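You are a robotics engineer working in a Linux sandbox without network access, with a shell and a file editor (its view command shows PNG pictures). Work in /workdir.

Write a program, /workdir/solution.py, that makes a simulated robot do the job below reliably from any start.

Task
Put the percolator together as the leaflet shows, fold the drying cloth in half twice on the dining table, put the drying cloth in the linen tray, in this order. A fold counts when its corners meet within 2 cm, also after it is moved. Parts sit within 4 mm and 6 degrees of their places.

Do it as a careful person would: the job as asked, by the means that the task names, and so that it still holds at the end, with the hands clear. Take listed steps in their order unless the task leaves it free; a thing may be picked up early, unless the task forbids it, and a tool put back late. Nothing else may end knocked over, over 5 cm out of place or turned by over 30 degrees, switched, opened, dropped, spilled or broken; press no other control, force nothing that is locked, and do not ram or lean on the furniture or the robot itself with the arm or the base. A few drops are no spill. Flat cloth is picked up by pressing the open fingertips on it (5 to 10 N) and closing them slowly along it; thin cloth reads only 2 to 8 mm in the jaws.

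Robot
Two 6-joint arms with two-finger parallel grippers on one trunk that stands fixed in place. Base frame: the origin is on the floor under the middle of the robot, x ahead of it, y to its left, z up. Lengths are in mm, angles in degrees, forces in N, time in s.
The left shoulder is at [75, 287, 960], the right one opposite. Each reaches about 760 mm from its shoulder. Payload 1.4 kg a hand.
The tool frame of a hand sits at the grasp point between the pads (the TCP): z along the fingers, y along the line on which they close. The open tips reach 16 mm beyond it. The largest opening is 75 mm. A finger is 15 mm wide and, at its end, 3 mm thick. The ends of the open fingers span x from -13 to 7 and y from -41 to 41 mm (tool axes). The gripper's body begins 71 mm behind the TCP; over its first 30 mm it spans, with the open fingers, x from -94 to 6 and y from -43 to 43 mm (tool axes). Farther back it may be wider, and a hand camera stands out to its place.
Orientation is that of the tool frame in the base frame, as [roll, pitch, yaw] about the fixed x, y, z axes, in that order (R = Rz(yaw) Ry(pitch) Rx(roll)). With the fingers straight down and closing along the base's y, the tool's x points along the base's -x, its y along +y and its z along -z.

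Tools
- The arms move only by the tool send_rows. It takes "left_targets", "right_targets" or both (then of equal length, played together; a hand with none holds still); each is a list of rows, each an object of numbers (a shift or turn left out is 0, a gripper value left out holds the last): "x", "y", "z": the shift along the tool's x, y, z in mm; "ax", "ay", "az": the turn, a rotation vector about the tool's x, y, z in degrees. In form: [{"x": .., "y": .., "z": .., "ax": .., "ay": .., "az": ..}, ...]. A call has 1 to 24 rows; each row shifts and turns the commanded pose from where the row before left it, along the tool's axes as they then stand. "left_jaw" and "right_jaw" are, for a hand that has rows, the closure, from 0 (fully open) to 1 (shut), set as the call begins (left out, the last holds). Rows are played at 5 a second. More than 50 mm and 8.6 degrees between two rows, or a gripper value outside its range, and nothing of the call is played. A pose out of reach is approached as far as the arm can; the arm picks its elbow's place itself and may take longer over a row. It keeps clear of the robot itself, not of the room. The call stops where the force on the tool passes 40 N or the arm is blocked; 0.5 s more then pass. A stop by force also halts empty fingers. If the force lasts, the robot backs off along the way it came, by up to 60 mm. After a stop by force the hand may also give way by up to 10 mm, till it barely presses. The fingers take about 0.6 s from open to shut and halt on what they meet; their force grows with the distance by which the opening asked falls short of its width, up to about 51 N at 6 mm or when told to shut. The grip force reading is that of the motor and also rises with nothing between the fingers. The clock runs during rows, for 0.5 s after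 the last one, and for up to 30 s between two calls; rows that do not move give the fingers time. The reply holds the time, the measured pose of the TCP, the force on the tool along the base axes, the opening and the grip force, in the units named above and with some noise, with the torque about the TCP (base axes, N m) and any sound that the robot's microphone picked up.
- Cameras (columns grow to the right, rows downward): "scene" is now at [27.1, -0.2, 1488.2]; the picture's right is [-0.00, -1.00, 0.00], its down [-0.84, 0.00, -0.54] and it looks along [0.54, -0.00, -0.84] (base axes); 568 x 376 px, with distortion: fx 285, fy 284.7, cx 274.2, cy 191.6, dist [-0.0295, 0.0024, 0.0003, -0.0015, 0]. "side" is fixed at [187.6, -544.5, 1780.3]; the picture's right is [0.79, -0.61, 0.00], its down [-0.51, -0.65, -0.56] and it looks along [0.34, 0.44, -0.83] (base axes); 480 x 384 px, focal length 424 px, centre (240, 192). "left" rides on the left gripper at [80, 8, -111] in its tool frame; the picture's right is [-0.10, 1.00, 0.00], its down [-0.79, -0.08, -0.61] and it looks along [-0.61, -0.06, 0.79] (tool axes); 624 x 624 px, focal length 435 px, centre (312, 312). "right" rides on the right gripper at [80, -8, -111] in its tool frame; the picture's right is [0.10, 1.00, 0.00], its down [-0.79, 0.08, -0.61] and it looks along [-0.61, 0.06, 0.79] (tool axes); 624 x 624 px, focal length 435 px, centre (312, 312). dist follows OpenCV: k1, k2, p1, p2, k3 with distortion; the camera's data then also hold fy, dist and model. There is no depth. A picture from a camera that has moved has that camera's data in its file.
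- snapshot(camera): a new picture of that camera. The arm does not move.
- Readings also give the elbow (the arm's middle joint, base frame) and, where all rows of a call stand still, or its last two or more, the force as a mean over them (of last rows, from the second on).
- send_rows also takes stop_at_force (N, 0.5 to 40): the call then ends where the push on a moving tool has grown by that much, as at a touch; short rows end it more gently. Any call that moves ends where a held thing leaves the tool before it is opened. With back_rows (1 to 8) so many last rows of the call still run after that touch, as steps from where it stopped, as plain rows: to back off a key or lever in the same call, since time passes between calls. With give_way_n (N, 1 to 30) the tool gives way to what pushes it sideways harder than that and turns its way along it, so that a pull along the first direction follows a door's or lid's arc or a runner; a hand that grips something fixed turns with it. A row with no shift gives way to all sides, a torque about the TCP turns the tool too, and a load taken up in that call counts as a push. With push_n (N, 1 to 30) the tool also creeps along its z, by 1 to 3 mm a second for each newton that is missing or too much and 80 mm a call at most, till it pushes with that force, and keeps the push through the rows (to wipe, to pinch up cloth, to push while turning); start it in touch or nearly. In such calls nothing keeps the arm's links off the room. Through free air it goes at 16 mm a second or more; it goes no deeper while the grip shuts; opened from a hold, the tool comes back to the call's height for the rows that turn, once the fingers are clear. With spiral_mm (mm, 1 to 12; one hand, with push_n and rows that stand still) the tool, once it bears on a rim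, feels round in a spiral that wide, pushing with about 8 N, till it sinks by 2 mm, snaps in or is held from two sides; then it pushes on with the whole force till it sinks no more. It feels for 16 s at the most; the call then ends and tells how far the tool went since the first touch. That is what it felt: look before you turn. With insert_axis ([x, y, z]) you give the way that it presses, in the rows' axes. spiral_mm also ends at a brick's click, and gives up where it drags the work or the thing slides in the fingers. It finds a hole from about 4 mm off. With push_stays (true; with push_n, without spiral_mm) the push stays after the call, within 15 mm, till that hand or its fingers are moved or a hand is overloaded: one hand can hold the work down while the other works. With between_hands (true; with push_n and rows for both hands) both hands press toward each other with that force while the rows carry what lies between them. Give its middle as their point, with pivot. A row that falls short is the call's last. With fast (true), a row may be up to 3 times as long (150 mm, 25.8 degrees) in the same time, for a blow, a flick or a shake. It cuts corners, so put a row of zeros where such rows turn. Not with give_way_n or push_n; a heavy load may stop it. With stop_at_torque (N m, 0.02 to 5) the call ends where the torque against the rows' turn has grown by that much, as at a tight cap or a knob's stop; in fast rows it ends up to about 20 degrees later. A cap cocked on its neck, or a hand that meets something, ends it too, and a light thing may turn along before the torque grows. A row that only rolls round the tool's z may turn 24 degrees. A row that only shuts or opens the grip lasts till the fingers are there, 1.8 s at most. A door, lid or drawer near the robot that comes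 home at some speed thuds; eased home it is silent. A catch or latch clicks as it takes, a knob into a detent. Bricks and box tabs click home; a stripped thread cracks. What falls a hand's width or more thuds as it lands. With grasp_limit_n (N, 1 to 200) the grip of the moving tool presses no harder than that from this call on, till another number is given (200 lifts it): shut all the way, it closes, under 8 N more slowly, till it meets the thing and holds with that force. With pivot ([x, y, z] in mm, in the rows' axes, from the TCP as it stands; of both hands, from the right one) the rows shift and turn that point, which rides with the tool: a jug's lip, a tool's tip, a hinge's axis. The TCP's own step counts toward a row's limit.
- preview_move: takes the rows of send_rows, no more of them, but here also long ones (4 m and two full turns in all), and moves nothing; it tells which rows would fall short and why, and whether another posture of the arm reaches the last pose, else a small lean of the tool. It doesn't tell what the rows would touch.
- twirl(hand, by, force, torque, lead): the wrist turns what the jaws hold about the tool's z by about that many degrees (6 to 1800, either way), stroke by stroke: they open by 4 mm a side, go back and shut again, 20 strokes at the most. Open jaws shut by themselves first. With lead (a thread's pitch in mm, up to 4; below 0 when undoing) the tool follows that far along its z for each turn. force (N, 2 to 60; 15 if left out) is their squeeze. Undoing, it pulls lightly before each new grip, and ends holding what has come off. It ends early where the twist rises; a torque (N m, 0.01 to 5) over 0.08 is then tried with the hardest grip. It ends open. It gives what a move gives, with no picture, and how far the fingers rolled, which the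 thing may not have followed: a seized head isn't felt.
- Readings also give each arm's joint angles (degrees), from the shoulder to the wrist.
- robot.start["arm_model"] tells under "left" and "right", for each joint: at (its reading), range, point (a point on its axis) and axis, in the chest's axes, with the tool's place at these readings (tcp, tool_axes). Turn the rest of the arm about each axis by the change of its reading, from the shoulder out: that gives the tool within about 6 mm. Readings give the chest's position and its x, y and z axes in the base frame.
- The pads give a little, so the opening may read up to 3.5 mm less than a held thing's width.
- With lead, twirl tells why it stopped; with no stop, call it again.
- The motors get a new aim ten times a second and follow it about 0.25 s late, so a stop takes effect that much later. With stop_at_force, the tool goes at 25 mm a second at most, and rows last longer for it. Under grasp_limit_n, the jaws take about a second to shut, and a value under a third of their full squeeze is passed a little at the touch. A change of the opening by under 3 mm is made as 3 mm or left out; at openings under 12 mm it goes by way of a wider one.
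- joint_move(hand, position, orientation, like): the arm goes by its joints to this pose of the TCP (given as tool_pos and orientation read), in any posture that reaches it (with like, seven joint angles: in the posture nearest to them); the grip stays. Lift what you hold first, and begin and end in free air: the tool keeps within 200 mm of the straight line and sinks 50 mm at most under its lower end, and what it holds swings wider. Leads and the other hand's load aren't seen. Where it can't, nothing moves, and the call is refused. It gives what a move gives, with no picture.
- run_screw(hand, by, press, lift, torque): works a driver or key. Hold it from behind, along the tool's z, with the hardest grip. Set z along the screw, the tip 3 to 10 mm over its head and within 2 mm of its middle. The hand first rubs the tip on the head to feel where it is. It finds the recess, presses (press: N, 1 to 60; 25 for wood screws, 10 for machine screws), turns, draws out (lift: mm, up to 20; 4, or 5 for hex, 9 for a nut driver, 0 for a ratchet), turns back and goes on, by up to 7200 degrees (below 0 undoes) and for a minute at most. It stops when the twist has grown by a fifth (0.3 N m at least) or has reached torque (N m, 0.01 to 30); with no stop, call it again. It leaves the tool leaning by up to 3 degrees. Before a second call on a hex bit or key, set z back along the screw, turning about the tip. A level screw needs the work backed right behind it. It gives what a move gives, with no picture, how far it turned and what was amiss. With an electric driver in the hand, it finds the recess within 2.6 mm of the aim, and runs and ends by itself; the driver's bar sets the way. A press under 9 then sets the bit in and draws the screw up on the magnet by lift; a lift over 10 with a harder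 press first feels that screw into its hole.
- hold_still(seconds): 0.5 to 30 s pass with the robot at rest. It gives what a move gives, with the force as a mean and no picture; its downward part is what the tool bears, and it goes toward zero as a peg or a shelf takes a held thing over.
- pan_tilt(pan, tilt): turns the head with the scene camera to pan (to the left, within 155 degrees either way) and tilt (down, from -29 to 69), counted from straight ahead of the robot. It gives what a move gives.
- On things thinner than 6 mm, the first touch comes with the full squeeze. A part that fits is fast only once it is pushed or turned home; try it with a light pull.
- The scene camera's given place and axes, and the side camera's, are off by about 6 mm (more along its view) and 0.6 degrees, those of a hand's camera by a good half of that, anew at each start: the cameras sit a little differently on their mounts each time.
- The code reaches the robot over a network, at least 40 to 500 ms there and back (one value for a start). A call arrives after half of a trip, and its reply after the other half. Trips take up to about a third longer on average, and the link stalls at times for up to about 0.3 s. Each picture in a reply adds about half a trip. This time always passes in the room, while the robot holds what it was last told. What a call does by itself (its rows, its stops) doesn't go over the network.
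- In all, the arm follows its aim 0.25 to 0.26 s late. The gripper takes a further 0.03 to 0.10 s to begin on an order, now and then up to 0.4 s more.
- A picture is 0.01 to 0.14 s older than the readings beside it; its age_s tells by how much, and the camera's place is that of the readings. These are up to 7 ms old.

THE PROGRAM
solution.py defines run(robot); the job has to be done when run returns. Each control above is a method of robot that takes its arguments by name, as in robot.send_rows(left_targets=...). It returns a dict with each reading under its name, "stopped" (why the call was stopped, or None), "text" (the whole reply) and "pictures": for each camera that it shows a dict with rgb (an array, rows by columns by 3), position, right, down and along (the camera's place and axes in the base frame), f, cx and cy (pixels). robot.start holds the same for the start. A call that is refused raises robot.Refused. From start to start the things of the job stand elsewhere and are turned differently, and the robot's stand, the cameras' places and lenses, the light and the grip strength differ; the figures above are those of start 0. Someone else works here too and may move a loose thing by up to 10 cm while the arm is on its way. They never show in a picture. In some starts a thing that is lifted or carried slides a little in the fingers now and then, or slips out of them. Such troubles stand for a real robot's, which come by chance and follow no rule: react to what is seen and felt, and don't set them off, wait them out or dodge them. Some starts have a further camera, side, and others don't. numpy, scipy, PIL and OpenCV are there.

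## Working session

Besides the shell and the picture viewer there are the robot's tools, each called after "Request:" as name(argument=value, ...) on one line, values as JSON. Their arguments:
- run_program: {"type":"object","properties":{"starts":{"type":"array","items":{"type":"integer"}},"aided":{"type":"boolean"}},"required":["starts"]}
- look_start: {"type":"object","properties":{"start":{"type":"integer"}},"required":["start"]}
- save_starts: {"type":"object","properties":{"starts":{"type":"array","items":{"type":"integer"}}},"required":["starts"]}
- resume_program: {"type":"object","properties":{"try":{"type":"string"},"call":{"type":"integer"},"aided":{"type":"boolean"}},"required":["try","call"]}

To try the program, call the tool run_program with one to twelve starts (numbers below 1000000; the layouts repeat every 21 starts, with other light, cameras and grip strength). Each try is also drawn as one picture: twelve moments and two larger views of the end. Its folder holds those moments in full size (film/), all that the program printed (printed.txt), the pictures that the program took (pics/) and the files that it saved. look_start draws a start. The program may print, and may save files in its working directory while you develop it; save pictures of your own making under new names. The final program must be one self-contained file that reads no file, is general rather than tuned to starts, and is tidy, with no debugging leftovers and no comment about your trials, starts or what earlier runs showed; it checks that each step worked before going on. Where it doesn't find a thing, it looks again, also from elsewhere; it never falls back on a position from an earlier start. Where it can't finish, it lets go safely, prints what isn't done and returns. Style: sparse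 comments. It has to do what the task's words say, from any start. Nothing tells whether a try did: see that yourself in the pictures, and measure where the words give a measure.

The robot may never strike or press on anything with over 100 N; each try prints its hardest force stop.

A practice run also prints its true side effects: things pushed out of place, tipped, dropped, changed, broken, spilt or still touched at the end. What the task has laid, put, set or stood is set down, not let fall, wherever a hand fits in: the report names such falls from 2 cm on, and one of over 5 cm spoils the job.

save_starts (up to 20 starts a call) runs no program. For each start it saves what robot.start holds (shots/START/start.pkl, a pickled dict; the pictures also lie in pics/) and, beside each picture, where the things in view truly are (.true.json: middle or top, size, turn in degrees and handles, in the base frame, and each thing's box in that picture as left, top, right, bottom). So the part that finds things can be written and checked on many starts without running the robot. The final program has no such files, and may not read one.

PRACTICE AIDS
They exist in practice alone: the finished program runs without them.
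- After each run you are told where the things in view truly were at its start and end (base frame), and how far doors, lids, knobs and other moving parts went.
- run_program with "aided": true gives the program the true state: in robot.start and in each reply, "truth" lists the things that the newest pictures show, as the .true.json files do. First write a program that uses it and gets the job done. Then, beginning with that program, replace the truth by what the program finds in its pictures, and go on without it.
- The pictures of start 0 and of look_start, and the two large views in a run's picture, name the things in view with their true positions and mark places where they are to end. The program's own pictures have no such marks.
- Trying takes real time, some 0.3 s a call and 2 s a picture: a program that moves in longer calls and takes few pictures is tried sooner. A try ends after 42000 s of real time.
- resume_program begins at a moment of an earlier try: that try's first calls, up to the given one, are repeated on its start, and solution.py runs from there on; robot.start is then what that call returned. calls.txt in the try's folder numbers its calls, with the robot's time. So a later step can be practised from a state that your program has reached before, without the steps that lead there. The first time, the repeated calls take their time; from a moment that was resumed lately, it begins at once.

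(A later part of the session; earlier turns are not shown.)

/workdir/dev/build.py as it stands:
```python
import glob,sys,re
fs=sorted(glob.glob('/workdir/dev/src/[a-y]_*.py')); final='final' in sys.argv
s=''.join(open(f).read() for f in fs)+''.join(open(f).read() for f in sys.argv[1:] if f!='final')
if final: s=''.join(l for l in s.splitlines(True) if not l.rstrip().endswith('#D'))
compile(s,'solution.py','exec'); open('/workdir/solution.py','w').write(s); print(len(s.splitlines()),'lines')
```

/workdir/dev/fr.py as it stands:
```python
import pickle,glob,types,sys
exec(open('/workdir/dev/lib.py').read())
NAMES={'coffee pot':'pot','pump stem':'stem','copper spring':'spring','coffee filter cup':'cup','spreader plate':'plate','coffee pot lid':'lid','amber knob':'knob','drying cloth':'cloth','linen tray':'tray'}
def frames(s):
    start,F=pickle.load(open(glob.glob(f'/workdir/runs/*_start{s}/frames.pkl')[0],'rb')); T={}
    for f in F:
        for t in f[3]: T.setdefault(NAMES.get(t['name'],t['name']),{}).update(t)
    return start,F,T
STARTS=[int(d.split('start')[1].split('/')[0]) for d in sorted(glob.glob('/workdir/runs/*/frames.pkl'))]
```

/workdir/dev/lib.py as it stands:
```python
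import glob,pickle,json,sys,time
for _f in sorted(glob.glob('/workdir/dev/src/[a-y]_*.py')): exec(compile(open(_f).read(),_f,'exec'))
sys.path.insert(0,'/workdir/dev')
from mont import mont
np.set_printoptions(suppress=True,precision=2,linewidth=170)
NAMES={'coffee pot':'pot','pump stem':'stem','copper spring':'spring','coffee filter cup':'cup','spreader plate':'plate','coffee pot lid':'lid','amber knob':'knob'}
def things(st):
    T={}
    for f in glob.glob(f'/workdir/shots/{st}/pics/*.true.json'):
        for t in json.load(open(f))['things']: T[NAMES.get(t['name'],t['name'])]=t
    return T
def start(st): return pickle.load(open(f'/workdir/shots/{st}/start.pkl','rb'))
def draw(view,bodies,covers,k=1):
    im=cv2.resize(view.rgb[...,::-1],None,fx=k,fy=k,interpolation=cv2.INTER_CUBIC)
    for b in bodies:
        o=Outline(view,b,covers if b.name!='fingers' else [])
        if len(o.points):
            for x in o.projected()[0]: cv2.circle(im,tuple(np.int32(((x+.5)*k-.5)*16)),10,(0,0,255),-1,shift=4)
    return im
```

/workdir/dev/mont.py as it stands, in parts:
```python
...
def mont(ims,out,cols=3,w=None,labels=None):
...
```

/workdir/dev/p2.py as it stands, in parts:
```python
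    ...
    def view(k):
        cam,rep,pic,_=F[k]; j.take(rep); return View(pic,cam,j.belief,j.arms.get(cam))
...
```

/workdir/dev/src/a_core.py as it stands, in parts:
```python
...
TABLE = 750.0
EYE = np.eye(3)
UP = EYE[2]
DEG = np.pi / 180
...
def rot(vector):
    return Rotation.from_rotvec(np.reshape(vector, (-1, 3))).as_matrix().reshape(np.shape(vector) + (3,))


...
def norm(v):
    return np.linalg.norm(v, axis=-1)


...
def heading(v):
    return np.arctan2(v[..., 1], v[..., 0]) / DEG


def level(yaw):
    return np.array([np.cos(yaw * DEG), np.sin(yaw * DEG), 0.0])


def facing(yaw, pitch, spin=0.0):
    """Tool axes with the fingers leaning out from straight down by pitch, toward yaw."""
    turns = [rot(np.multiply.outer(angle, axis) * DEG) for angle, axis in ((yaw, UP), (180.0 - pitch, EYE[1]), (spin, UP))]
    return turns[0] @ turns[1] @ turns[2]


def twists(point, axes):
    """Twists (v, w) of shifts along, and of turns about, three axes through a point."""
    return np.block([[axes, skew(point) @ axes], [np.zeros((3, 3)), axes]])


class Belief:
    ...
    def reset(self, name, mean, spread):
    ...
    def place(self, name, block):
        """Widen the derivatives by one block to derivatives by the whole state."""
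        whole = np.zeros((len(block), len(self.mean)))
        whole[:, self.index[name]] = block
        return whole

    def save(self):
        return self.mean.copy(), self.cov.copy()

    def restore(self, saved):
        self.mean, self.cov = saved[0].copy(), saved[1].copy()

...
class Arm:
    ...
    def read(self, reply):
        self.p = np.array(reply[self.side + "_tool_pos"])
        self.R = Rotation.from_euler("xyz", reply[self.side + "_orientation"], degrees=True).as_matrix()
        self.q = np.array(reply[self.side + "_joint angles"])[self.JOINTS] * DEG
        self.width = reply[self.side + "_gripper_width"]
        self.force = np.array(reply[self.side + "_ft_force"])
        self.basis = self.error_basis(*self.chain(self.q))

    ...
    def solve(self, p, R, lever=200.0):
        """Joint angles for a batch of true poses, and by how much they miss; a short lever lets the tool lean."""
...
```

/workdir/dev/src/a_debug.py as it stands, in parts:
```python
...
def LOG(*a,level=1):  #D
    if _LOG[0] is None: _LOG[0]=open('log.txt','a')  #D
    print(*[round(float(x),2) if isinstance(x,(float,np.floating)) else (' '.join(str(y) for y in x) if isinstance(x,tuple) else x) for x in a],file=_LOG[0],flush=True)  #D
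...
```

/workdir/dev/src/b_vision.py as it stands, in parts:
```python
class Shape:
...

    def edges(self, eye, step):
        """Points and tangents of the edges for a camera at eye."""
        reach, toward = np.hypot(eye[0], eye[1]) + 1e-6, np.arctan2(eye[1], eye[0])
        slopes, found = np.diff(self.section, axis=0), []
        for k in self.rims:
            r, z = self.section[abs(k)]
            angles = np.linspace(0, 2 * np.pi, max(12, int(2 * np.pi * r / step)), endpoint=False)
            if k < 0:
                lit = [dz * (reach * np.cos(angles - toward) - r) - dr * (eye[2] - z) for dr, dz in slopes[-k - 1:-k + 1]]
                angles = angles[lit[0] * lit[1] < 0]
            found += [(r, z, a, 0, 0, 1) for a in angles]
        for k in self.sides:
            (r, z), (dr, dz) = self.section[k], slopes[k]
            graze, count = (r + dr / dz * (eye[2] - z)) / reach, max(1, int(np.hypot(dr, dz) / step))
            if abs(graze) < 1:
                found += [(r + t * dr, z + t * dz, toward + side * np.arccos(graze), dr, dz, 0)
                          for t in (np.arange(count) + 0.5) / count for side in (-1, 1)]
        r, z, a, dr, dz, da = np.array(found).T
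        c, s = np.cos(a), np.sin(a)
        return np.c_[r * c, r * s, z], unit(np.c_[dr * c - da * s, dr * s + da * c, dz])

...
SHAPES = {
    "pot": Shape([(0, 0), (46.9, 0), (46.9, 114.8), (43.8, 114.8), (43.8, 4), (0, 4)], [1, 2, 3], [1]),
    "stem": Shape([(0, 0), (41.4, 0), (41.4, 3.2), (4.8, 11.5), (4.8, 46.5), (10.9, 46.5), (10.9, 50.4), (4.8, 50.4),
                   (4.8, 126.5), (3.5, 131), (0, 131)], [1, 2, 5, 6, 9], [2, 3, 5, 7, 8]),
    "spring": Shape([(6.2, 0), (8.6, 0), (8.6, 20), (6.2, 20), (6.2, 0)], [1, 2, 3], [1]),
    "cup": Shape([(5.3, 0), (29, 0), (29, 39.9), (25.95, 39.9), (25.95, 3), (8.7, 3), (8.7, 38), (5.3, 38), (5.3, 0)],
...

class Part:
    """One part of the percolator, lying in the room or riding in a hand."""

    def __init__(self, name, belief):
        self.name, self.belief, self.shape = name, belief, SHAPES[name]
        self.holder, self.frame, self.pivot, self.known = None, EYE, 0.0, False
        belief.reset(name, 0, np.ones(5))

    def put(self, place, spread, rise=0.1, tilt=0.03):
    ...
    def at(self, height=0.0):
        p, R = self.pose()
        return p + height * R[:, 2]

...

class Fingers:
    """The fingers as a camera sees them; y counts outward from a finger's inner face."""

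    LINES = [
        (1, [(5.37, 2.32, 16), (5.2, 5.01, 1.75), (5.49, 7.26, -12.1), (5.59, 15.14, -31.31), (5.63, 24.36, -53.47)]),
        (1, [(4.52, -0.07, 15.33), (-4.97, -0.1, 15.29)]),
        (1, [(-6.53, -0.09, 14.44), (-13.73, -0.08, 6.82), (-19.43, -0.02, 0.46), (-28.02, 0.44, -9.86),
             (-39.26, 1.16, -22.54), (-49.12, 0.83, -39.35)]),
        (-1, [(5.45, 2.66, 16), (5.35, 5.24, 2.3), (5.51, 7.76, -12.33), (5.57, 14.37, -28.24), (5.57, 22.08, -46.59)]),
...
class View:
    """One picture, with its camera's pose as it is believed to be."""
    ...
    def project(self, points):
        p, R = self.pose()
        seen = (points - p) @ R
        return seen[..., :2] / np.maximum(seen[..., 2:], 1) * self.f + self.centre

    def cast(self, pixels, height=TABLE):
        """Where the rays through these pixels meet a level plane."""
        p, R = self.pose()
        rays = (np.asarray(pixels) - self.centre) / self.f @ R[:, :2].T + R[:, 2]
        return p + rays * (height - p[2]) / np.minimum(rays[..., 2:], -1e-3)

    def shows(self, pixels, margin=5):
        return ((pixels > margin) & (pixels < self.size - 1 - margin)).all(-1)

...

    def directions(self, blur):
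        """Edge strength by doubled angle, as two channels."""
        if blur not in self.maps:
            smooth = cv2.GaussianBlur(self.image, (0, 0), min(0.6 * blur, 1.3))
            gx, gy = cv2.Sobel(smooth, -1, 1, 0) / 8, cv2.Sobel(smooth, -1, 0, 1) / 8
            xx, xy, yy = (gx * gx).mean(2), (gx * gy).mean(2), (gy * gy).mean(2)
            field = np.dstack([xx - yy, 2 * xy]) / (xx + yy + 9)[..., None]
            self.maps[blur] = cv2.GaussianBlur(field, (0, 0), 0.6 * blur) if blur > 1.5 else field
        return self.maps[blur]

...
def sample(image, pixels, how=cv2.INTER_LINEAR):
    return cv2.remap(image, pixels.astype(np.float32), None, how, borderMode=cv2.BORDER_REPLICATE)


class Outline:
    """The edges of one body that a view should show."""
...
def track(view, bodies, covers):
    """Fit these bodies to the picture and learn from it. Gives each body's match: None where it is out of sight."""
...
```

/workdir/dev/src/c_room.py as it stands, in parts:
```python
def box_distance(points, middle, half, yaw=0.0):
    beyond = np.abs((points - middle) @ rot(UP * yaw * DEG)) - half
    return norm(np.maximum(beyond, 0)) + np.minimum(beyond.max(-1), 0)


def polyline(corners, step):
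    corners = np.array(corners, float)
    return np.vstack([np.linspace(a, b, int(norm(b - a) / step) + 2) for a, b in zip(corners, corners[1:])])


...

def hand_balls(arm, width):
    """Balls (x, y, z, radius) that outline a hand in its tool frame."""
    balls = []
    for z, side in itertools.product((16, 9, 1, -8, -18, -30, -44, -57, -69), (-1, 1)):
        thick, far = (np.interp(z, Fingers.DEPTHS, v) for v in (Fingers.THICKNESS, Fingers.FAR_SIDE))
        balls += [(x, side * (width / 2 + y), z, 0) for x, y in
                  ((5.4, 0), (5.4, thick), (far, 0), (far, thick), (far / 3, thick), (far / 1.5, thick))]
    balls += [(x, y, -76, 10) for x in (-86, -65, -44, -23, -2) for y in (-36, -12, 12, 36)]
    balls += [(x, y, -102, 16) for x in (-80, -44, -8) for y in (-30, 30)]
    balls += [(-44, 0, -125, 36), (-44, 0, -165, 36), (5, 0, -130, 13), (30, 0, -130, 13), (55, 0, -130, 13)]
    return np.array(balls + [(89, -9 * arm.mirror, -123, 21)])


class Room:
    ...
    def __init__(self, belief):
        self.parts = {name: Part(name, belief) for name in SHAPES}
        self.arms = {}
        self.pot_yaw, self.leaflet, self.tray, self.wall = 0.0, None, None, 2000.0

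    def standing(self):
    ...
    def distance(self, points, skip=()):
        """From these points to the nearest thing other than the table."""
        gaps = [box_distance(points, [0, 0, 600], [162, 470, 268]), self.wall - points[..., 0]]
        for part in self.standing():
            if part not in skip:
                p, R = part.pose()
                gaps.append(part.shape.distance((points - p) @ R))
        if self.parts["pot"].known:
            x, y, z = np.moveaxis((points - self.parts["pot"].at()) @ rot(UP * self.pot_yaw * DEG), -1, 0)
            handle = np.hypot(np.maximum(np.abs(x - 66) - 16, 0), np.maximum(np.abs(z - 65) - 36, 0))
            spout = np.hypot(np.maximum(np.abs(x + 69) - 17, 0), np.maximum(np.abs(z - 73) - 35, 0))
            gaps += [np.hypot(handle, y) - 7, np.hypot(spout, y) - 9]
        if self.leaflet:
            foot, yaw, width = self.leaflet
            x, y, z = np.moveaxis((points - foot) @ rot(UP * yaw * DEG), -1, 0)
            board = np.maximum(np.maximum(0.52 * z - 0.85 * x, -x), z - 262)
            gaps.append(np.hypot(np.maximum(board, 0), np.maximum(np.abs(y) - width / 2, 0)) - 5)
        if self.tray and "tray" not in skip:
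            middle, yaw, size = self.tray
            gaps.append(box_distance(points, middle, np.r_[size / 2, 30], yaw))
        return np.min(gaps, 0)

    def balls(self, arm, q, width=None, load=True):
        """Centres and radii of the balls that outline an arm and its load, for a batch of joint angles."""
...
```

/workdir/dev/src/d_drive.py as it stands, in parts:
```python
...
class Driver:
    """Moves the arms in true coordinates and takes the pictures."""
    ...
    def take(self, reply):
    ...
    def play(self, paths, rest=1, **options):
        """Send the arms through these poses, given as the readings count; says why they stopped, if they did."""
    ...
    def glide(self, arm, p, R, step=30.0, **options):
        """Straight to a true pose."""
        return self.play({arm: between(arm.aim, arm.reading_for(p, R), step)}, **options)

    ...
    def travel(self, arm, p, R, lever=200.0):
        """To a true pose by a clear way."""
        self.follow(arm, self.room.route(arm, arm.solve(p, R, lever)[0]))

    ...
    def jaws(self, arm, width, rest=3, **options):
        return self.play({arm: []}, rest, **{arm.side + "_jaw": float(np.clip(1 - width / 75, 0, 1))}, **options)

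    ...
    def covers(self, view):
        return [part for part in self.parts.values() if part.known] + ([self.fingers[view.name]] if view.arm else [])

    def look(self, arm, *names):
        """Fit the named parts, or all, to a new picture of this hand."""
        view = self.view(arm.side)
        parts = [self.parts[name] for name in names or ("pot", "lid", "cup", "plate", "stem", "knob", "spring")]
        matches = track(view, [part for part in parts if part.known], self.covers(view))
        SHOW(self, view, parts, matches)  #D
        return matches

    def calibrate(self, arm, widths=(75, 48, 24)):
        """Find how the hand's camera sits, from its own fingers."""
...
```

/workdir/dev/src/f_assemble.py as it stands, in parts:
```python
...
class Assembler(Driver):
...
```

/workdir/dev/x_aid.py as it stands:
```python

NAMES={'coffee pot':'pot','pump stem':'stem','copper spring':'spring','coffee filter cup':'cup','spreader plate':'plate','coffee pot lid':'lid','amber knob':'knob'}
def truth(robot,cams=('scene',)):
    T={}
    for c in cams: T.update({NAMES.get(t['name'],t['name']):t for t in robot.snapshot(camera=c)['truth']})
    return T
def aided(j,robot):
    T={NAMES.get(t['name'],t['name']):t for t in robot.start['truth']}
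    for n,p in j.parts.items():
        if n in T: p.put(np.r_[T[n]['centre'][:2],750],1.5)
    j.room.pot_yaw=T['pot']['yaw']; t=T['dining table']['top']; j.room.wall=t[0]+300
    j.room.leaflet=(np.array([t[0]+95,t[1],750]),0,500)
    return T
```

View /workdir/pics/m.png

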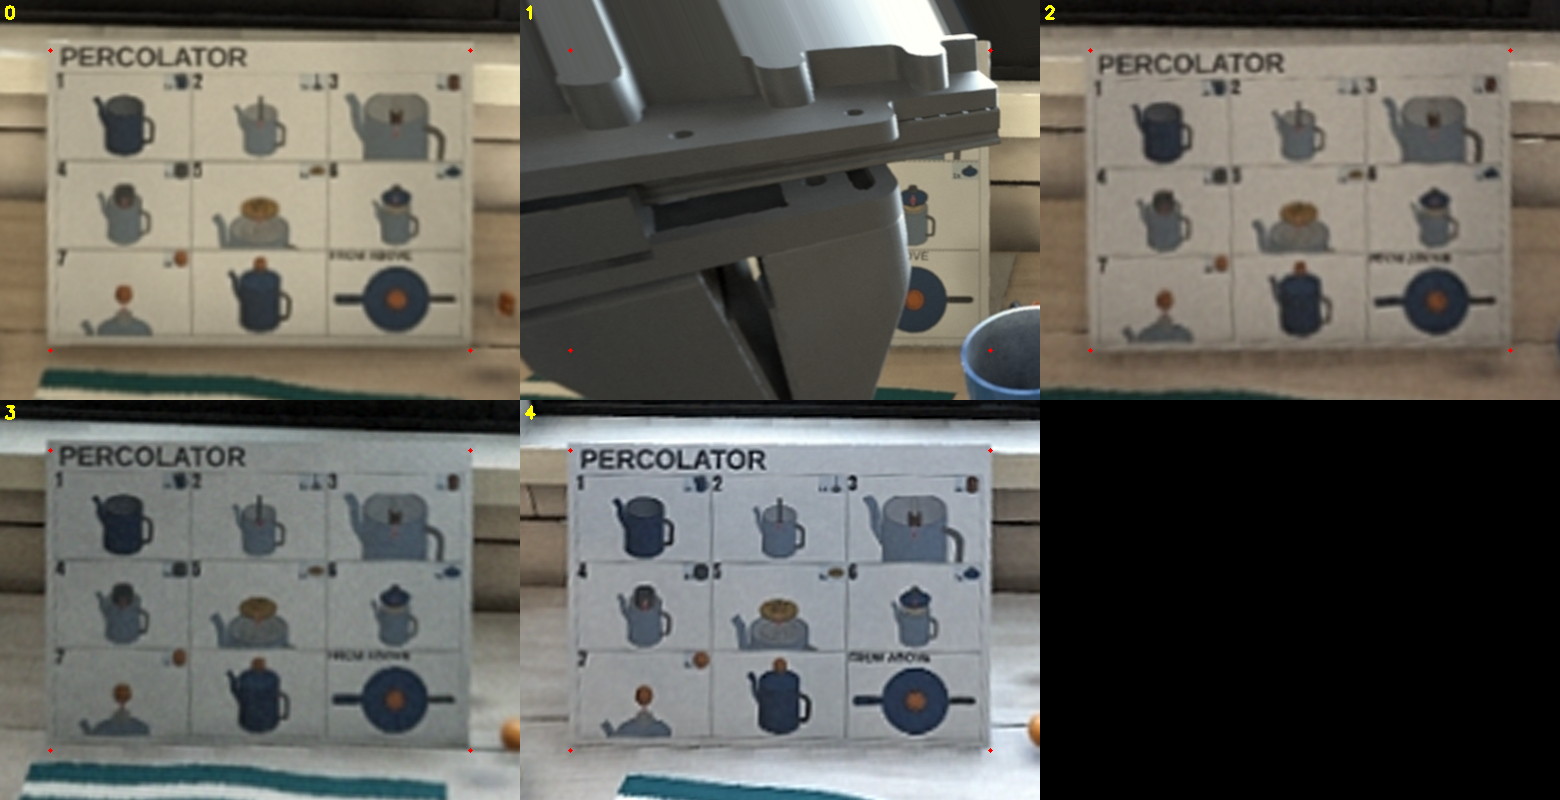

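```bash
cd /workdir/dev && python3 - <<'E'
import re
p='src/b_vision.py'; s=open(p).read()
s=s.replace('''    def edges(self, eye, step):
        """Points and tangents of the edges for a camera at eye."""''','''    def marks(self):
        """Points on the body, with sign 1, and on the table round it, with sign -1."""
        outline = polyline(self.section, 0.5)
        weights, turns = np.cumsum(outline[:, 0]), level(np.arange(72) * 137.5)
        r, z = outline[np.searchsorted(weights, (np.arange(48) + 0.5) / 48 * weights[-1])].T
        body, ring = 0.85 * r[:, None] * turns[:48] + z[:, None] * UP, (1.15 * self.radius + 6) * turns[48:]
        return np.vstack([body, ring]), np.r_[np.ones(48), -np.ones(24)]

    def edges(self, eye, step):
        """Points and tangents of the edges for a camera at eye."""''')
s=s.replace('''class Fingers:''','''class Tray:
    """The linen tray; its x runs along its length."""

    HALF, WALL, FLOOR, HEIGHT = np.array([135.0, 105.0]), 8.0, 7.0, 30.0

    def __init__(self, belief):
        self.name, self.belief, self.known = "tray", belief, False
        belief.reset("tray", 0, np.ones(3))

    def put(self, place, yaw, spread):
        self.known = True
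        self.belief.reset("tray", [*place[:2], yaw * DEG], [spread, spread, spread / 250])

    def pose(self):
        x, y, yaw = self.belief["tray"]
        return np.array([x, y, TABLE]), rot(UP * yaw)

    def twist(self):
        return self.belief.place("tray", twists(self.pose()[0], EYE)[:, [0, 1, 5]])

    def ring(self, beyond, height, step):
        x, y = self.HALF + beyond
        return polyline([(x, y, height), (-x, y, height), (-x, -y, height), (x, -y, height), (x, y, height)], step)

    def marks(self):
        rim, outside = self.ring(-self.WALL / 2, self.HEIGHT, 30), self.ring(16, self.HEIGHT / 2, 30)
        return np.vstack([rim, outside]), np.r_[np.ones(len(rim)), -np.ones(len(outside))]

    def edges(self, eye, step):
        points, tangents = [], []
        for axis, sign in itertools.product((0, 1), (-1, 1)):
            out, along, half = sign * EYE[axis], EYE[1 - axis], self.HALF[axis]
            lines = [(half, self.HEIGHT), (half - self.WALL, self.HEIGHT),
                     (half, 0) if eye @ out > half else (half - self.WALL, self.FLOOR)]
            for (reach, height), t in itertools.product(lines, np.arange(20, self.HALF[1 - axis] - 20, 3 * step)):
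                points += [reach * out + height * UP + side * t * along for side in (-1, 1)]
                tangents += [along, along]
        return np.array(points), np.array(tangents)


class Leaflet:
    """The board that leans at the back of the table, given by the middle of its foot."""

    HALF, LENGTH, SLOPE = 210.0, 305.0, np.array([0.515, 0, 0.857])

    def __init__(self, foot, yaw):
        self.foot, self.R = foot, rot(UP * yaw * DEG)

    @classmethod
    def marks(cls):
        """Points on its nine drawings, with sign 1, and between them, with sign -1."""
        cells = [(across, up) for across in range(-3, 4) for up in range(1, 7) if (across, up) != (2, 6)]
        return (np.array([65 * across * EYE[1] + 44 * up * cls.SLOPE for across, up in cells]),
                np.array([1.0 if across % 2 == 0 and up % 2 else -1.0 for across, up in cells]))

    def hides(self, points, eye):
        axes = self.R @ np.c_[self.SLOPE, EYE[1], np.cross(EYE[1], self.SLOPE)]
        points, eye = (points - self.foot) @ axes, (eye - self.foot) @ axes
        share = eye[2] / np.minimum(eye[2] - points[:, 2:], -1e-3)
        hit = eye + share * (points - eye)
        return (share[:, 0] < 1) & (np.abs(hit[:, 1]) < self.HALF + 5) & (hit[:, 0] < self.LENGTH + 10)

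    def distance(self, points):
        x, y, z = np.moveaxis((points - self.foot) @ self.R, -1, 0)
        board = np.max([self.SLOPE[0] * z - self.SLOPE[2] * x, -x, z - self.LENGTH * self.SLOPE[2], 0 * x], 0)
        return np.minimum(np.hypot(board, np.maximum(np.abs(y) - self.HALF, 0)) - 5, 200 - x)


class Fingers:''')
s=s.replace('''    def directions(self, blur):''','''    def free(self):
        """1 for the pixels that the camera's own hand leaves free."""
        if "free" not in self.maps:
            pixels = grid(*(np.arange(4.0, size, 8) for size in self.size))
            hidden = np.zeros(pixels.shape[:2], bool)
            if self.arm:
                hidden = Fingers(self.arm).hides(self.cast(pixels.reshape(-1, 2)), self.pose()[0]).reshape(hidden.shape)
            self.maps["free"] = cv2.resize(cv2.erode(np.float32(~hidden.T), None), tuple(map(int, self.size)))
        return self.maps["free"]

    def tints(self):
        """Logs of green to red, of blue to green and of the brightness, less those of the table top."""
        if "tints" not in self.maps:
            r, g, b = np.log(cv2.GaussianBlur(self.rgb.astype(np.float32) + 8, (0, 0), 0.7)).transpose(2, 0, 1)
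            tints, wood = np.dstack([g - r, b - g, (r + g + b) / 3]), np.array([-0.04, -0.08, 5.1])
            pixels = self.project(grid(np.arange(290, 660, 8), np.arange(-380, 560, 8), [TABLE]).reshape(1, -1, 3))
            seen = sample(tints, pixels)[self.shows(pixels) & (sample(self.free(), pixels) > 0.9)]
            seen = seen[(np.abs(seen - wood) < [0.2, 0.25, 0.8]).all(1)]
            self.maps["tints"] = tints - np.float32(np.median(np.vstack([seen, [wood] * 20]), 0))
        return self.maps["tints"]

    def likeness(self, name):
        """How much each pixel has this thing's colour, from 0 to 1."""
        tint, spread = np.float32(TINTS[name])
        return np.exp(-0.5 * np.square((self.tints() - tint) / spread).sum(2))

    def match(self, tone, marks, places, yaws=(0.0,), floor=0.25):
        """For each yaw and place: how well a tone picture follows the signs of the marks, from -1 to 1."""
        (points, signs), layers, scores = marks, np.dstack([tone, self.free()]), []
        for yaw in yaws:
            pixels = self.project(places[:, None] + points @ rot(UP * yaw * DEG).T)
            values, weights = sample(layers, pixels).transpose(2, 0, 1)
            weights = weights * self.shows(pixels, 1)
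            shares = [weights[:, signs == sign].mean(1) + 1e-6 for sign in (1, -1)]
            means = [(values * weights)[:, signs == sign].mean(1) / share for sign, share in zip((1, -1), shares)]
            scatter = (np.square(values - np.where(signs > 0, means[0][:, None], means[1][:, None])) * weights).mean(1)
            step = means[0] - means[1]
            scores.append(step / np.sqrt(step ** 2 + 4 * scatter + floor ** 2) * np.clip(2 * np.minimum(*shares) - 0.4, 0, 1))
        return np.array(scores)

    def directions(self, blur):''')
s=s.replace('''class Part:''','''# Mean and spread of each thing's colour, as View.tints counts it.
TINTS = {
    "pot": [(0.27, 0.32, -0.9), (0.16, 0.13, 0.6)],
    "stem": [(0.13, 0.15, -0.3), (0.08, 0.08, 0.6)],
    "spring": [(-0.36, -0.36, -0.85), (0.16, 0.2, 0.45)],
    "cup": [(0.11, 0.12, -1.2), (0.12, 0.12, 0.5)],
    "plate": [(-0.15, -0.62, -0.4), (0.13, 0.25, 0.6)],
    "lid": [(0.36, 0.4, -0.7), (0.18, 0.15, 0.5)],
    "knob": [(-0.37, -0.54, -0.35), (0.13, 0.22, 0.4)],
}


class Part:''')
open(p,'w').write(s)
p='src/a_core.py'; s=open(p).read()
s=s.replace('''    return np.array([np.cos(yaw * DEG), np.sin(yaw * DEG), 0.0])
''','''    return np.stack([np.cos(yaw * DEG), np.sin(yaw * DEG), 0.0 * yaw], -1)


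def grid(*axes):
    return np.stack(np.meshgrid(*axes, indexing="ij"), -1).astype(float)


def polyline(corners, step):
    corners = np.array(corners, float)
    return np.vstack([np.linspace(a, b, int(norm(b - a) / step) + 2) for a, b in zip(corners, corners[1:])])
''')
open(p,'w').write(s)
p='src/c_room.py'; s=open(p).read()
s=s[:s.index('def polyline')]+s[s.index('def hand_balls'):]
s=s.replace('''        self.pot_yaw, self.leaflet, self.tray, self.wall = 0.0, None, None, 2000.0
''','''        self.pot_yaw, self.leaflet, self.tray = 0.0, None, Tray(belief)
''').replace(", self.wall - points[..., 0]]","]")
a=s.index('            handle = np.hypot'); b=s.index('        return np.min(gaps, 0)')
s=s[:a]+'''            wings = np.hypot(np.maximum(np.abs(x) - 85, 0), np.maximum(np.abs(z - 68) - 39, 0))
            gaps.append(np.hypot(np.hypot(wings, np.maximum(52 - np.abs(x), 0)), y) - 8)
        if self.leaflet:
            gaps.append(self.leaflet.distance(points))
        if self.tray.known and self.tray not in skip:
            p, R = self.tray.pose()
            gaps.append(box_distance(points, p, np.r_[Tray.HALF, Tray.HEIGHT], heading(R[:, 0])))
'''+s[b:]
open(p,'w').write(s)
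E
cat > p4.py <<'E'
from fr import *
def best(view,tone,marks,xs,ys,yaws,floor):
    places=grid(xs,ys,[TABLE]).reshape(-1,3); sc=view.match(tone,marks,places,yaws,floor); k,i=np.unravel_index(sc.argmax(),sc.shape)
    far=norm(places-places[i])>50
    return places[i],yaws[k],sc[k,i],sc[:,far].max() if far.any() else 0
def two(view,tone,marks,xs,ys,yaws,floor):
    p,y,s,s2=best(view,cv2.GaussianBlur(tone,(0,0),2.5),marks,xs,ys,yaws,floor); d=np.arange(-15,16,3.)
    return best(view,cv2.GaussianBlur(tone,(0,0),1.5),marks,p[0]+d,p[1]+d,y+np.arange(-8,9,2.),floor)[:3]+(s,s2)
for s in range(40):
    st=start(s); T=things(s); j=Driver(types.SimpleNamespace(start=st)); v=View(st['pictures']['scene'],'scene',j.belief); t=v.tints(); t0=time.time()
    p,y,sc,a,b=two(v,-np.clip(t[...,2],-1.2,.3),Leaflet.marks(),np.arange(500,800,12),np.arange(-300,400,12),np.arange(-20,21,10.),.1)
    tt=T['dining table']['top']; L=T.get('leaflet'); o=f"{s} leaf {p[:2]-(np.array(L['centre'][:2])-[96,0] if L else tt[:2])} {y} {L and L['yaw']+90} {sc:.2f} {a:.2f} {b:.2f}"
    p,y,sc,a,b=two(v,np.clip(-t[...,0]-t[...,1],-.05,.5),j.room.tray.marks(),np.arange(330,700,12),np.arange(100,720,12),np.arange(-90,90,10.),.05)
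    L=T.get('linen tray'); print(o,'| tray',p[:2]-(L['top'][:2] if L else 0),y-(L['yaw']+90 if L else 0),f'{sc:.2f} {a:.2f} {b:.2f} {time.time()-t0:.1f}')
E
python3 p4.py
```

```text
0 leaf [88. -9.] 0.0 None 0.68 0.66 0.61 | tray [462. 385.] -88.0 0.34 0.32 0.31 0.3
1 leaf [ 109. -147.] -8.0 None 0.75 0.72 0.71 | tray [444. 406.] 16.0 0.55 0.48 0.39 0.3
2 leaf [  11. -134.] 8.0 3.0 0.46 0.42 0.41 | tray [375. 337.] -48.0 0.41 0.38 0.35 0.3
3 leaf [-30. -35.] 0.0 None 0.68 0.60 0.59 | tray [456. 496.] -88.0 0.30 0.27 0.26 0.4
4 leaf [-18. -39.] 14.0 None 0.66 0.59 0.59 | tray [435. 379.] -14.0 0.41 0.37 0.30 0.3
5 leaf [ -9. -71.] 4.0 None 0.56 0.53 0.49 | tray [372. 430.] -46.0 0.43 0.38 0.37 0.3
6 leaf [ 112. -225.] 6.0 None 0.67 0.63 0.61 | tray [507. 412.] 86.0 0.33 0.30 0.28 0.3
7 leaf [  96. -231.] 2.0 None 0.65 0.61 0.60 | tray [483. 427.] 8.0 0.42 0.37 0.34 0.3
8 leaf [ 97. -43.] -6.0 None 0.74 0.69 0.54 | tray [462. 367.] 8.0 0.41 0.37 0.36 0.3
9 leaf [  81. -258.] -4.0 None 0.71 0.67 0.66 | tray [507. 400.] 12.0 0.46 0.42 0.38 0.3
10 leaf [  44. -283.] 8.0 4.0 0.73 0.68 0.65 | tray [507. 445.] 26.0 0.39 0.37 0.29 0.3
11 leaf [98.  2.] -2.0 None 0.91 0.87 0.77 | tray [438. 367.] -2.0 0.76 0.69 0.43 0.3
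12 leaf [  8. -33.] 14.0 5.0 0.67 0.63 0.57 | tray [474. 514.] -6.0 0.47 0.41 0.32 0.4
13 leaf [126. -35.] 2.0 None 0.90 0.85 0.72 | tray [468. 274.] -6.0 0.74 0.56 0.47 0.3
14 leaf [ 96. -61.] 0.0 None 0.92 0.88 0.75 | tray [456. 358.] 8.0 0.70 0.63 0.41 0.3
15 leaf [102.   7.] -6.0 None 0.89 0.87 0.77 | tray [489. 310.] -20.0 0.66 0.60 0.37 0.3
16 leaf [79. -1.] -6.0 None 0.74 0.72 0.66 | tray [486. 316.] 0.0 0.46 0.44 0.38 0.2
17 leaf [ 100. -273.] -18.0 None 0.60 0.56 0.54 | tray [447. 691.] 20.0 0.39 0.38 0.37 0.3
18 leaf [ -9. -19.] -4.0 None 0.66 0.62 0.58 | tray [429. 292.] -38.0 0.40 0.36 0.31 0.3
19 leaf [103. -23.] -2.0 None 0.55 0.49 0.40 | tray [489. 277.] -6.0 0.44 0.40 0.36 0.3
20 leaf [112. -19.] -6.0 None 0.89 0.87 0.85 | tray [528. 367.] 24.0 0.54 0.47 0.32 0.3
21 leaf [ 106. -243.] -8.0 None 0.60 0.54 0.51 | tray [459. 388.] -90.0 0.33 0.31 0.27 0.2
22 leaf [ 79. -24.] -2.0 None 0.71 0.70 0.61 | tray [345. 361.] 20.0 0.40 0.38 0.36 0.2
23 leaf [227. 250.] -12.0 3.0 0.42 0.40 0.40 | tray [402. 412.] -12.0 0.37 0.34 0.34 0.3
24 leaf [-18. -44.] 0.0 None 0.71 0.70 0.63 | tray [462. 424.] -90.0 0.32 0.31 0.30 0.3
25 leaf [ 126. -270.] 0.0 None 0.54 0.50 0.49 | tray [429. 316.] -48.0 0.39 0.35 0.34 0.3
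26 leaf [-1. -2.] 2.0 1.0 0.62 0.60 0.51 | tray [414. 460.] 8.0 0.50 0.45 0.30 0.2
27 leaf [ 112. -213.] 6.0 None 0.64 0.59 0.57 | tray [516. 412.] 84.0 0.45 0.41 0.35 0.2
28 leaf [ 126. -252.] 4.0 None 0.62 0.60 0.53 | tray [507. 424.] 8.0 0.41 0.37 0.32 0.3
29 leaf [ 94. -34.] -4.0 None 0.74 0.69 0.64 | tray [327. 370.] 4.0 0.39 0.37 0.33 0.4
30 leaf [ -15. -120.] -2.0 None 0.62 0.58 0.58 | tray [480. 625.] 20.0 0.38 0.37 0.36 0.3
31 leaf [ 105. -235.] 0.0 None 0.53 0.51 0.48 | tray [468. 451.] -86.0 0.39 0.33 0.32 0.3
32 leaf [86. -7.] -2.0 None 0.90 0.86 0.73 | tray [426. 349.] -4.0 0.60 0.52 0.34 0.3
33 leaf [  2. -21.] 14.0 5.0 0.70 0.66 0.55 | tray [333. 115.] 0.0 0.36 0.33 0.31 0.3
34 leaf [126. -38.] 0.0 None 0.92 0.89 0.84 | tray [468. 280.] -6.0 0.74 0.60 0.42 0.3
35 leaf [  99. -217.] 4.0 None 0.67 0.64 0.62 | tray [450. 352.] 8.0 0.46 0.43 0.37 0.3
36 leaf [ 96. -11.] 0.0 None 0.93 0.90 0.82 | tray [471. 292.] -18.0 0.66 0.60 0.44 0.3
37 leaf [  73. -115.] -14.0 None 0.53 0.48 0.45 | tray [327. 718.] 32.0 0.43 0.36 0.29 0.3
38 leaf [  88. -258.] -16.0 None 0.70 0.64 0.63 | tray [501. 382.] -4.0 0.43 0.40 0.30 0.3
39 leaf [138. -37.] -22.0 None 0.59 0.57 0.57 | tray [492. 367.] 10.0 0.36 0.33 0.32 0.3
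```

```bash
cd /workdir/dev && cat > p4.py <<'E'
from fr import *
def best(view,tone,marks,xs,ys,yaws,floor):
    places=grid(xs,ys,[TABLE]).reshape(-1,3); sc=view.match(tone,marks,places,yaws,floor); k,i=np.unravel_index(sc.argmax(),sc.shape)
    far=norm(places-places[i])>50
    return places[i],yaws[k],sc[k,i],sc[:,far].max() if far.any() else 0
def two(view,tone,marks,xs,ys,yaws,floor):
    p,y,s,s2=best(view,cv2.GaussianBlur(tone,(0,0),2),marks,xs,ys,yaws,floor); d=np.arange(-15,16,3.)
    return best(view,cv2.GaussianBlur(tone,(0,0),1.5),marks,p[0]+d,p[1]+d,y+np.arange(-8,9,2.),floor)[:3]+(s,s2)
for s in STARTS:
    st,F,T=frames(s); j=Driver(types.SimpleNamespace(start=st)); v=View(F[0][2],'scene',j.belief); t=v.tints(); t0=time.time()
    p,y,sc,a,b=two(v,-np.clip(t[...,2],-1.2,.3),Leaflet.marks(),np.arange(500,800,12),np.arange(-300,400,12),np.arange(-20,21,10.),.1)
    tt=T['dining table']['top']; L=T.get('leaflet'); o=f"{s} leaf {p[:2]-(np.array(L['centre'][:2])-[96,0] if L else tt[:2])} {y} {L and L['yaw']+90} {sc:.2f} {a:.2f} {b:.2f}"
    p,y,sc,a,b=two(v,np.clip(-t[...,0]-t[...,1],-.05,.5),j.room.tray.marks(),np.arange(330,700,12),np.arange(100,720,12),np.arange(-90,90,10.),.05)
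    L=T.get('tray'); print(o,'| tray',p[:2]-(L['top'][:2] if L else 0),y-(L['yaw']+90 if L else 0),f'{sc:.2f} {a:.2f} {b:.2f} {time.time()-t0:.1f}')
    o=''
    for n,part in j.parts.items():
        places=grid(np.arange(200,820,4),np.arange(-620,-20,4),[TABLE]).reshape(-1,3); places=places[~Leaflet(np.array([tt[0]+96,tt[1],750]),0).hides(places,v.pose()[0])]
        sc=v.match(v.likeness(n),part.shape.marks(),places)[0]; d=norm(places[:,:2]-T[n]['centre'][:2]); o+=f' {n} {sc[d<20].max() if (d<20).any() else 0:.2f}/{sc[d>30].max():.2f}'
    print('     ',o,f'{time.time()-t0:.1f}')
E
python3 p4.py
```

```text
42 leaf [ 8. -6.] 2.0 2.0 0.91 0.88 0.76 | tray [-5. -3.] 0.0 0.78 0.71 0.45 0.3
       pot 0.71/0.54 stem 0.79/0.38 spring 0.71/0.59 cup 0.71/0.48 plate 0.90/0.35 lid 0.69/0.80 knob 0.69/0.53 1.3
43 leaf [124. -27.] 0.0 None 0.91 0.89 0.76 | tray [-3. -7.] 0.0 0.78 0.67 0.44 0.2
       pot 0.73/0.45 stem 0.63/0.45 spring 0.57/0.62 cup 0.57/0.70 plate 0.86/0.33 lid 0.67/0.70 knob 0.53/0.43 1.3
45 leaf [8. 0.] 2.0 2.0 0.91 0.89 0.81 | tray [-4. -5.] 1.0 0.82 0.77 0.39 0.2
       pot 0.66/0.47 stem 0.83/0.72 spring 0.76/0.65 cup 0.68/0.57 plate 0.92/0.32 lid 0.73/0.84 knob 0.63/0.52 1.2
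46 leaf [16. -4.] -2.0 3.0 0.90 0.87 0.76 | tray [8. 1.] -1.0 0.87 0.72 0.44 0.2
       pot 0.65/0.50 stem 0.62/0.49 spring 0.50/0.59 cup 0.56/0.55 plate 0.45/0.37 lid 0.69/0.54 knob 0.53/0.38 1.2
47 leaf [ -4. -11.] 2.0 1.0 0.94 0.91 0.76 | tray [-17. -21.] 1.0 0.84 0.73 0.49 0.2
       pot 0.66/0.45 stem 0.73/0.49 spring 0.54/0.50 cup 0.59/0.60 plate 0.74/0.43 lid 0.71/0.65 knob 0.57/0.23 1.2
50 leaf [20.  0.] -4.0 -1.0 0.89 0.87 0.74 | tray [ 6. -4.] 0.0 0.83 0.71 0.50 0.2
       pot 0.71/0.68 stem 0.67/0.58 spring 0.16/0.58 cup 0.56/0.66 plate 0.36/0.31 lid 0.71/0.72 knob 0.60/0.23 1.3
53 leaf [14.  2.] 0.0 -1.0 0.90 0.89 0.70 | tray [-3.  5.] -1.0 0.84 0.80 0.51 0.2
       pot 0.66/0.47 stem 0.64/0.45 spring 0.35/0.60 cup 0.58/0.48 plate 0.40/0.34 lid 0.57/0.68 knob 0.57/0.13 1.2
59 leaf [127. -30.] 2.0 None 0.90 0.88 0.72 | tray [ -4. -20.] 0.0 0.83 0.71 0.46 0.2
       pot 0.75/0.42 stem 0.74/0.48 spring 0.58/0.66 cup 0.53/0.36 plate 0.89/0.30 lid 0.61/0.78 knob 0.63/0.32 1.2
```

```bash
cd /workdir/dev && python3 - <<'E'
p='src/b_vision.py'; s=open(p).read()
a=s.index('    def match(self'); b=s.index('    def directions(self')
s=s[:a]+'''    def match(self, tone, marks, places, yaws, floor):
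        """For each place and yaw: how well a tone picture follows the signs of the marks, from -1 to 1."""
        points, signs = marks
        pixels = self.project(places[:, None] + points @ rot(np.multiply.outer(yaws * DEG, UP)).swapaxes(-1, -2))
        values, weights = sample(np.dstack([tone, self.free()]), pixels).transpose(2, 0, 1)
        weights = weights * self.shows(pixels, 1)
        shares = [weights[:, signs == sign].mean(1) + 1e-6 for sign in (1, -1)]
        high, low = ((values * weights)[:, signs == sign].mean(1) / share for sign, share in zip((1, -1), shares))
        scatter = (np.square(values - np.where(signs > 0, high[:, None], low[:, None])) * weights).mean(1)
        contrast = (high - low) / np.sqrt((high - low) ** 2 + 4 * scatter + floor ** 2)
        return contrast * np.clip(2 * np.minimum(*shares) - 0.4, 0, 1)

'''+s[b:]
s=s.replace('''        """Points on the body, with sign 1, and on the table round it, with sign -1."""''','''        """Points on the body, with sign 1, and on the table before and beside it, with sign -1."""''')
s=s.replace("level(np.arange(72) * 137.5)","level(np.arange(48) * 137.5)").replace("turns[:48] + z[:, None] * UP, (1.15 * self.radius + 6) * turns[48:]","turns + z[:, None] * UP, (1.15 * self.radius + 6) * level(np.linspace(65, 295, 16))").replace("-np.ones(24)","-np.ones(16)")
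s=s.replace('''TINTS = {
''','''TINTS = {
    "table": [(0, 0, -0.1), (0.1, 0.13, 0.45)],
''')
open(p,'w').write(s)
E
cat > p5.py <<'E'
from fr import *
PL=grid(np.arange(200,820,4),np.arange(-620,-20,4),[TABLE]).reshape(-1,3)
def cands(j,v,part,k=4):
    eye=v.pose()[0]; px=v.project(PL+part.shape.height/2*UP); P=PL[v.shows(px)&~j.room.leaflet.hides(PL+5*UP,eye)]
    like=v.likeness(part.name); P=P[sample(cv2.dilate(like*v.free(),None,iterations=4),v.project(P+part.shape.height/4*UP)[None])[0]>.4]
    if not len(P): return []
    sc=v.match(like-v.likeness('table'),part.shape.marks(),P,heading(P-eye),.8); out=[]
    for _ in range(k):
        i=sc.argmax()
        if sc[i]<.25: break
        out.append((P[i],sc[i])); sc[norm(P-P[i])<part.shape.radius+12]=0
    return out
R={}
for s in STARTS:
    st,F,T=frames(s); j=Driver(types.SimpleNamespace(start=st)); j.busy=[]; tt=T['dining table']['top']; j.room.leaflet=Leaflet(np.array([tt[0]+100,tt[1],750]),0)
    def view(k):
        cam,rep,pic,_=F[k]; j.take(rep); return View(pic,cam,j.belief,j.arms.get(cam))
    for k in(4,5,6): track(view(k),[j.fingers['right']],[])
    for k in(0,9,7,8,10,11):
        v=view(k)
        for n,part in j.parts.items():
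            for rank,(p,sc) in enumerate(cands(j,v,part)):
                sv=j.belief.save(); part.put(p,5); m=track(v,[part],j.covers(v))[n]; N=len(Outline(v,part,j.covers(v)).points); d=norm(part.at()[:2]-T[n]['centre'][:2]); j.belief.restore(sv); part.known=False
                R.setdefault((n,k==0),[]).append((s,k,rank,d,sc,m or 0,N,*p[:2]))
import pickle; pickle.dump(R,open('/tmp/R.pkl','wb'))
ims=[]
for key in sorted(R,key=lambda k:k[::-1]):
    im=np.full((300,300,3),255,np.uint8); r=np.array(R[key])
    for q in np.arange(.2,1,.2): cv2.line(im,(int(q*300),0),(int(q*300),300),(220,)*3); cv2.line(im,(0,int(q*300)),(300,int(q*300)),(220,)*3)
    for x in r: cv2.circle(im,(int(x[4]*300),int(298-x[5]*295)),3,(0,160,0) if x[3]<32 else (0,0,255),-1)
    cv2.putText(im,str(key),(30,280),0,.6,(0,0,0)); ims.append(im)
mont(ims,'/workdir/pics/m.png',5)
E
time python3 p5.py
```

```text
real	0m51.281s
user	1m33.713s
sys	0m1.056s
```

View /workdir/pics/m.png

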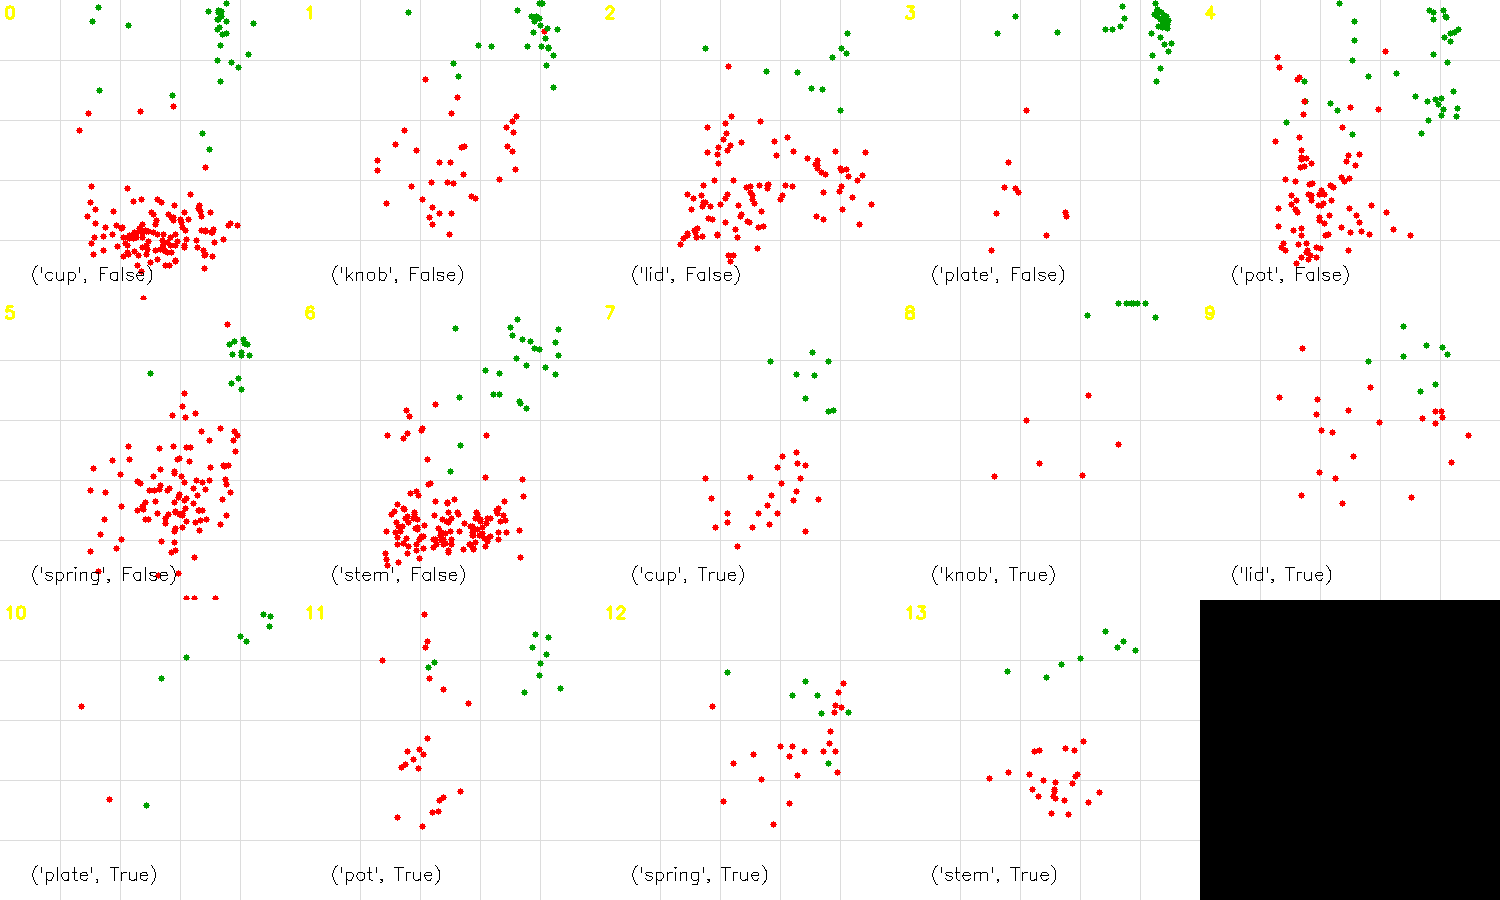

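```bash
cd /workdir/dev && df -h /workdir | tail -1; du -sh ../runs; cat > p6.py <<'E'
from fr import *
for s in range(21):
    st=start(s); T=things(s); j=Assembler(types.SimpleNamespace(start=st)); a=j.right
    if s==0:
        print(a.base, a.limits/DEG)
        for p in range(0,71,10):
            r=np.arange(400,780,2.); R=facing(0,p); q,m=a.solve(np.c_[a.base[0]+r,0*r+a.base[1],0*r+756]-16*R[:,2],R); print(p,r[m<.5].max(),q[m<.5][-1]/DEG)
    print(s,a.base[:2].round(),' '.join(f"{n}:{norm(np.array(T[n]['centre'][:2])-a.base[:2]):.0f}" for n in SHAPES if n in T))
E
python3 p6.py
```

```text
/dev/vda        252G  4.6G   77G   6% /
2.1G	../runs
[  60.  -299.8  919.3] [[-145.  -85.   14.  -85.    6. -114.]
 [ 170.  115.  172.   85.  174.  114.]]
0 490.0 [ 0.   84.09 14.   81.84 90.   -0.  ]
10 534.0 [-0.   81.85 17.71 70.43 90.   -0.  ]
20 580.0 [-0.   83.66 14.98 61.34 90.   -0.  ]
30 624.0 [-0.   82.71 19.63 47.66 90.   -0.  ]
40 666.0 [-0.   84.59 20.18 35.23 90.   -0.  ]
50 704.0 [-0.   89.04 17.03 23.93 90.   -0.  ]
60 734.0 [-0.   91.2  19.95  8.86 90.   -0.  ]
70 756.0 [-0.   95.97 18.69 -4.66 90.   -0.  ]
0 [  60. -300.] pot:486 stem:454 spring:676 cup:255 plate:340 lid:598 knob:341
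1 [  60. -300.] pot:449 stem:425 spring:594 cup:298 plate:264 lid:646 knob:514
2 [  60. -300.] pot:397 stem:295 spring:588 cup:215 plate:221 lid:422 knob:180
3 [  60. -300.] pot:388 stem:362 spring:350 cup:252 plate:245 lid:561 knob:239
4 [  60. -300.] pot:384 stem:458 spring:231 cup:273 plate:237 lid:605 knob:585
5 [  60. -300.] pot:387 stem:440 spring:318 cup:238 plate:230 lid:667 knob:583
6 [  60. -300.] pot:432 stem:464 spring:437 cup:328 plate:295 lid:591 knob:262
7 [  60. -300.] pot:451 stem:367 spring:452 cup:259 plate:287 lid:620 knob:254
8 [  60. -300.] pot:430 stem:466 spring:564 cup:305 plate:294 lid:693 knob:287
9 [  60. -300.] pot:400 stem:358 spring:649 cup:600 plate:246 lid:484 knob:273
10 [  60. -300.] pot:402 stem:473 spring:565 cup:331 plate:300 lid:648 knob:220
11 [  60. -300.] pot:350 stem:354 spring:471 cup:261 plate:200 lid:529 knob:201
12 [  60. -300.] pot:428 stem:418 spring:554 cup:208 plate:307 lid:657 knob:261
13 [  60. -300.] pot:385 stem:412 spring:532 cup:326 plate:243 lid:646 knob:286
14 [  60. -300.] pot:384 stem:478 spring:503 cup:264 plate:230 lid:618 knob:336
15 [  60. -300.] pot:378 stem:636 spring:241 cup:354 plate:227 lid:551 knob:264
16 [  60. -300.] pot:436 stem:433 spring:605 cup:346 plate:288 lid:709 knob:286
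17 [  60. -300.] pot:442 stem:442 spring:597 cup:315 plate:309 lid:579 knob:275
18 [  60. -300.] pot:378 stem:465 spring:334 cup:291 plate:200 lid:591 knob:243
19 [  60. -300.] pot:468 stem:418 spring:582 cup:347 plate:279 lid:598 knob:295
20 [  60. -300.] pot:437 stem:448 spring:517 cup:324 plate:283 lid:665 knob:282
```

```bash
cd /workdir/dev && python3 - <<'E'
s=open('x_aid.py').read()
s=s.replace("j.room.wall=t[0]+300\n","\n").replace("j.room.leaflet=(np.array([t[0]+95,t[1],750]),0,500)","j.room.leaflet=Leaflet(np.array([t[0]+95,t[1],750]),0)")
open('x_aid.py','w').write(s)
E
cat > x31.py <<'E'
def run(robot):
    j=Assembler(robot); aided(j,robot); a=j.right; V=lambda *a: np.array(a,float)
    j.travel(j.left,V(190,520,1020),facing(55,5)); j.calibrate(a,(75,24,48))
    for p,yaw in(([230,-380,1000],0),([300,-240,1000],-15),([330,-200,900],-30)):
        j.travel(a,np.array(p,float),facing(yaw,10)); j.look(a)
    j.jaws(a,30); j.travel(a,V(420,40,950),facing(45,40))
    for pitch,spin in((30,0),(45,0),(52,0),(60,0),(70,0),(70,30),(70,-30),(70,55),(70,-55)):
        R=facing(48,pitch,spin); j.glide(a,V(470,150,860),R); q=a.solve(V(470,150,860)-np.arange(0,110.)[:,None]*UP,R)[0]
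        c,r=j.room.balls(a,q); low=(c[...,2]-r).min(1); z=860-np.argmax(low<752)
        j.glide(a,V(470,150,z+28),R,15,rest=2); f0=a.force[2]; out=[]
        for k in range(16):
            j.play({a:[(a.aim[0]-3*UP,a.aim[1])]},1); out.append((round(a.pose()[0][2]-z,1),round(a.force[2]-f0)))
            if a.force[2]-f0>12: break
        LOG('STEP',pitch,spin,z,str(out)); j.glide(a,V(470,150,860),R)
E
cd .. && python3 dev/build.py dev/x_aid.py dev/x31.py
```

```text
1033 lines
```

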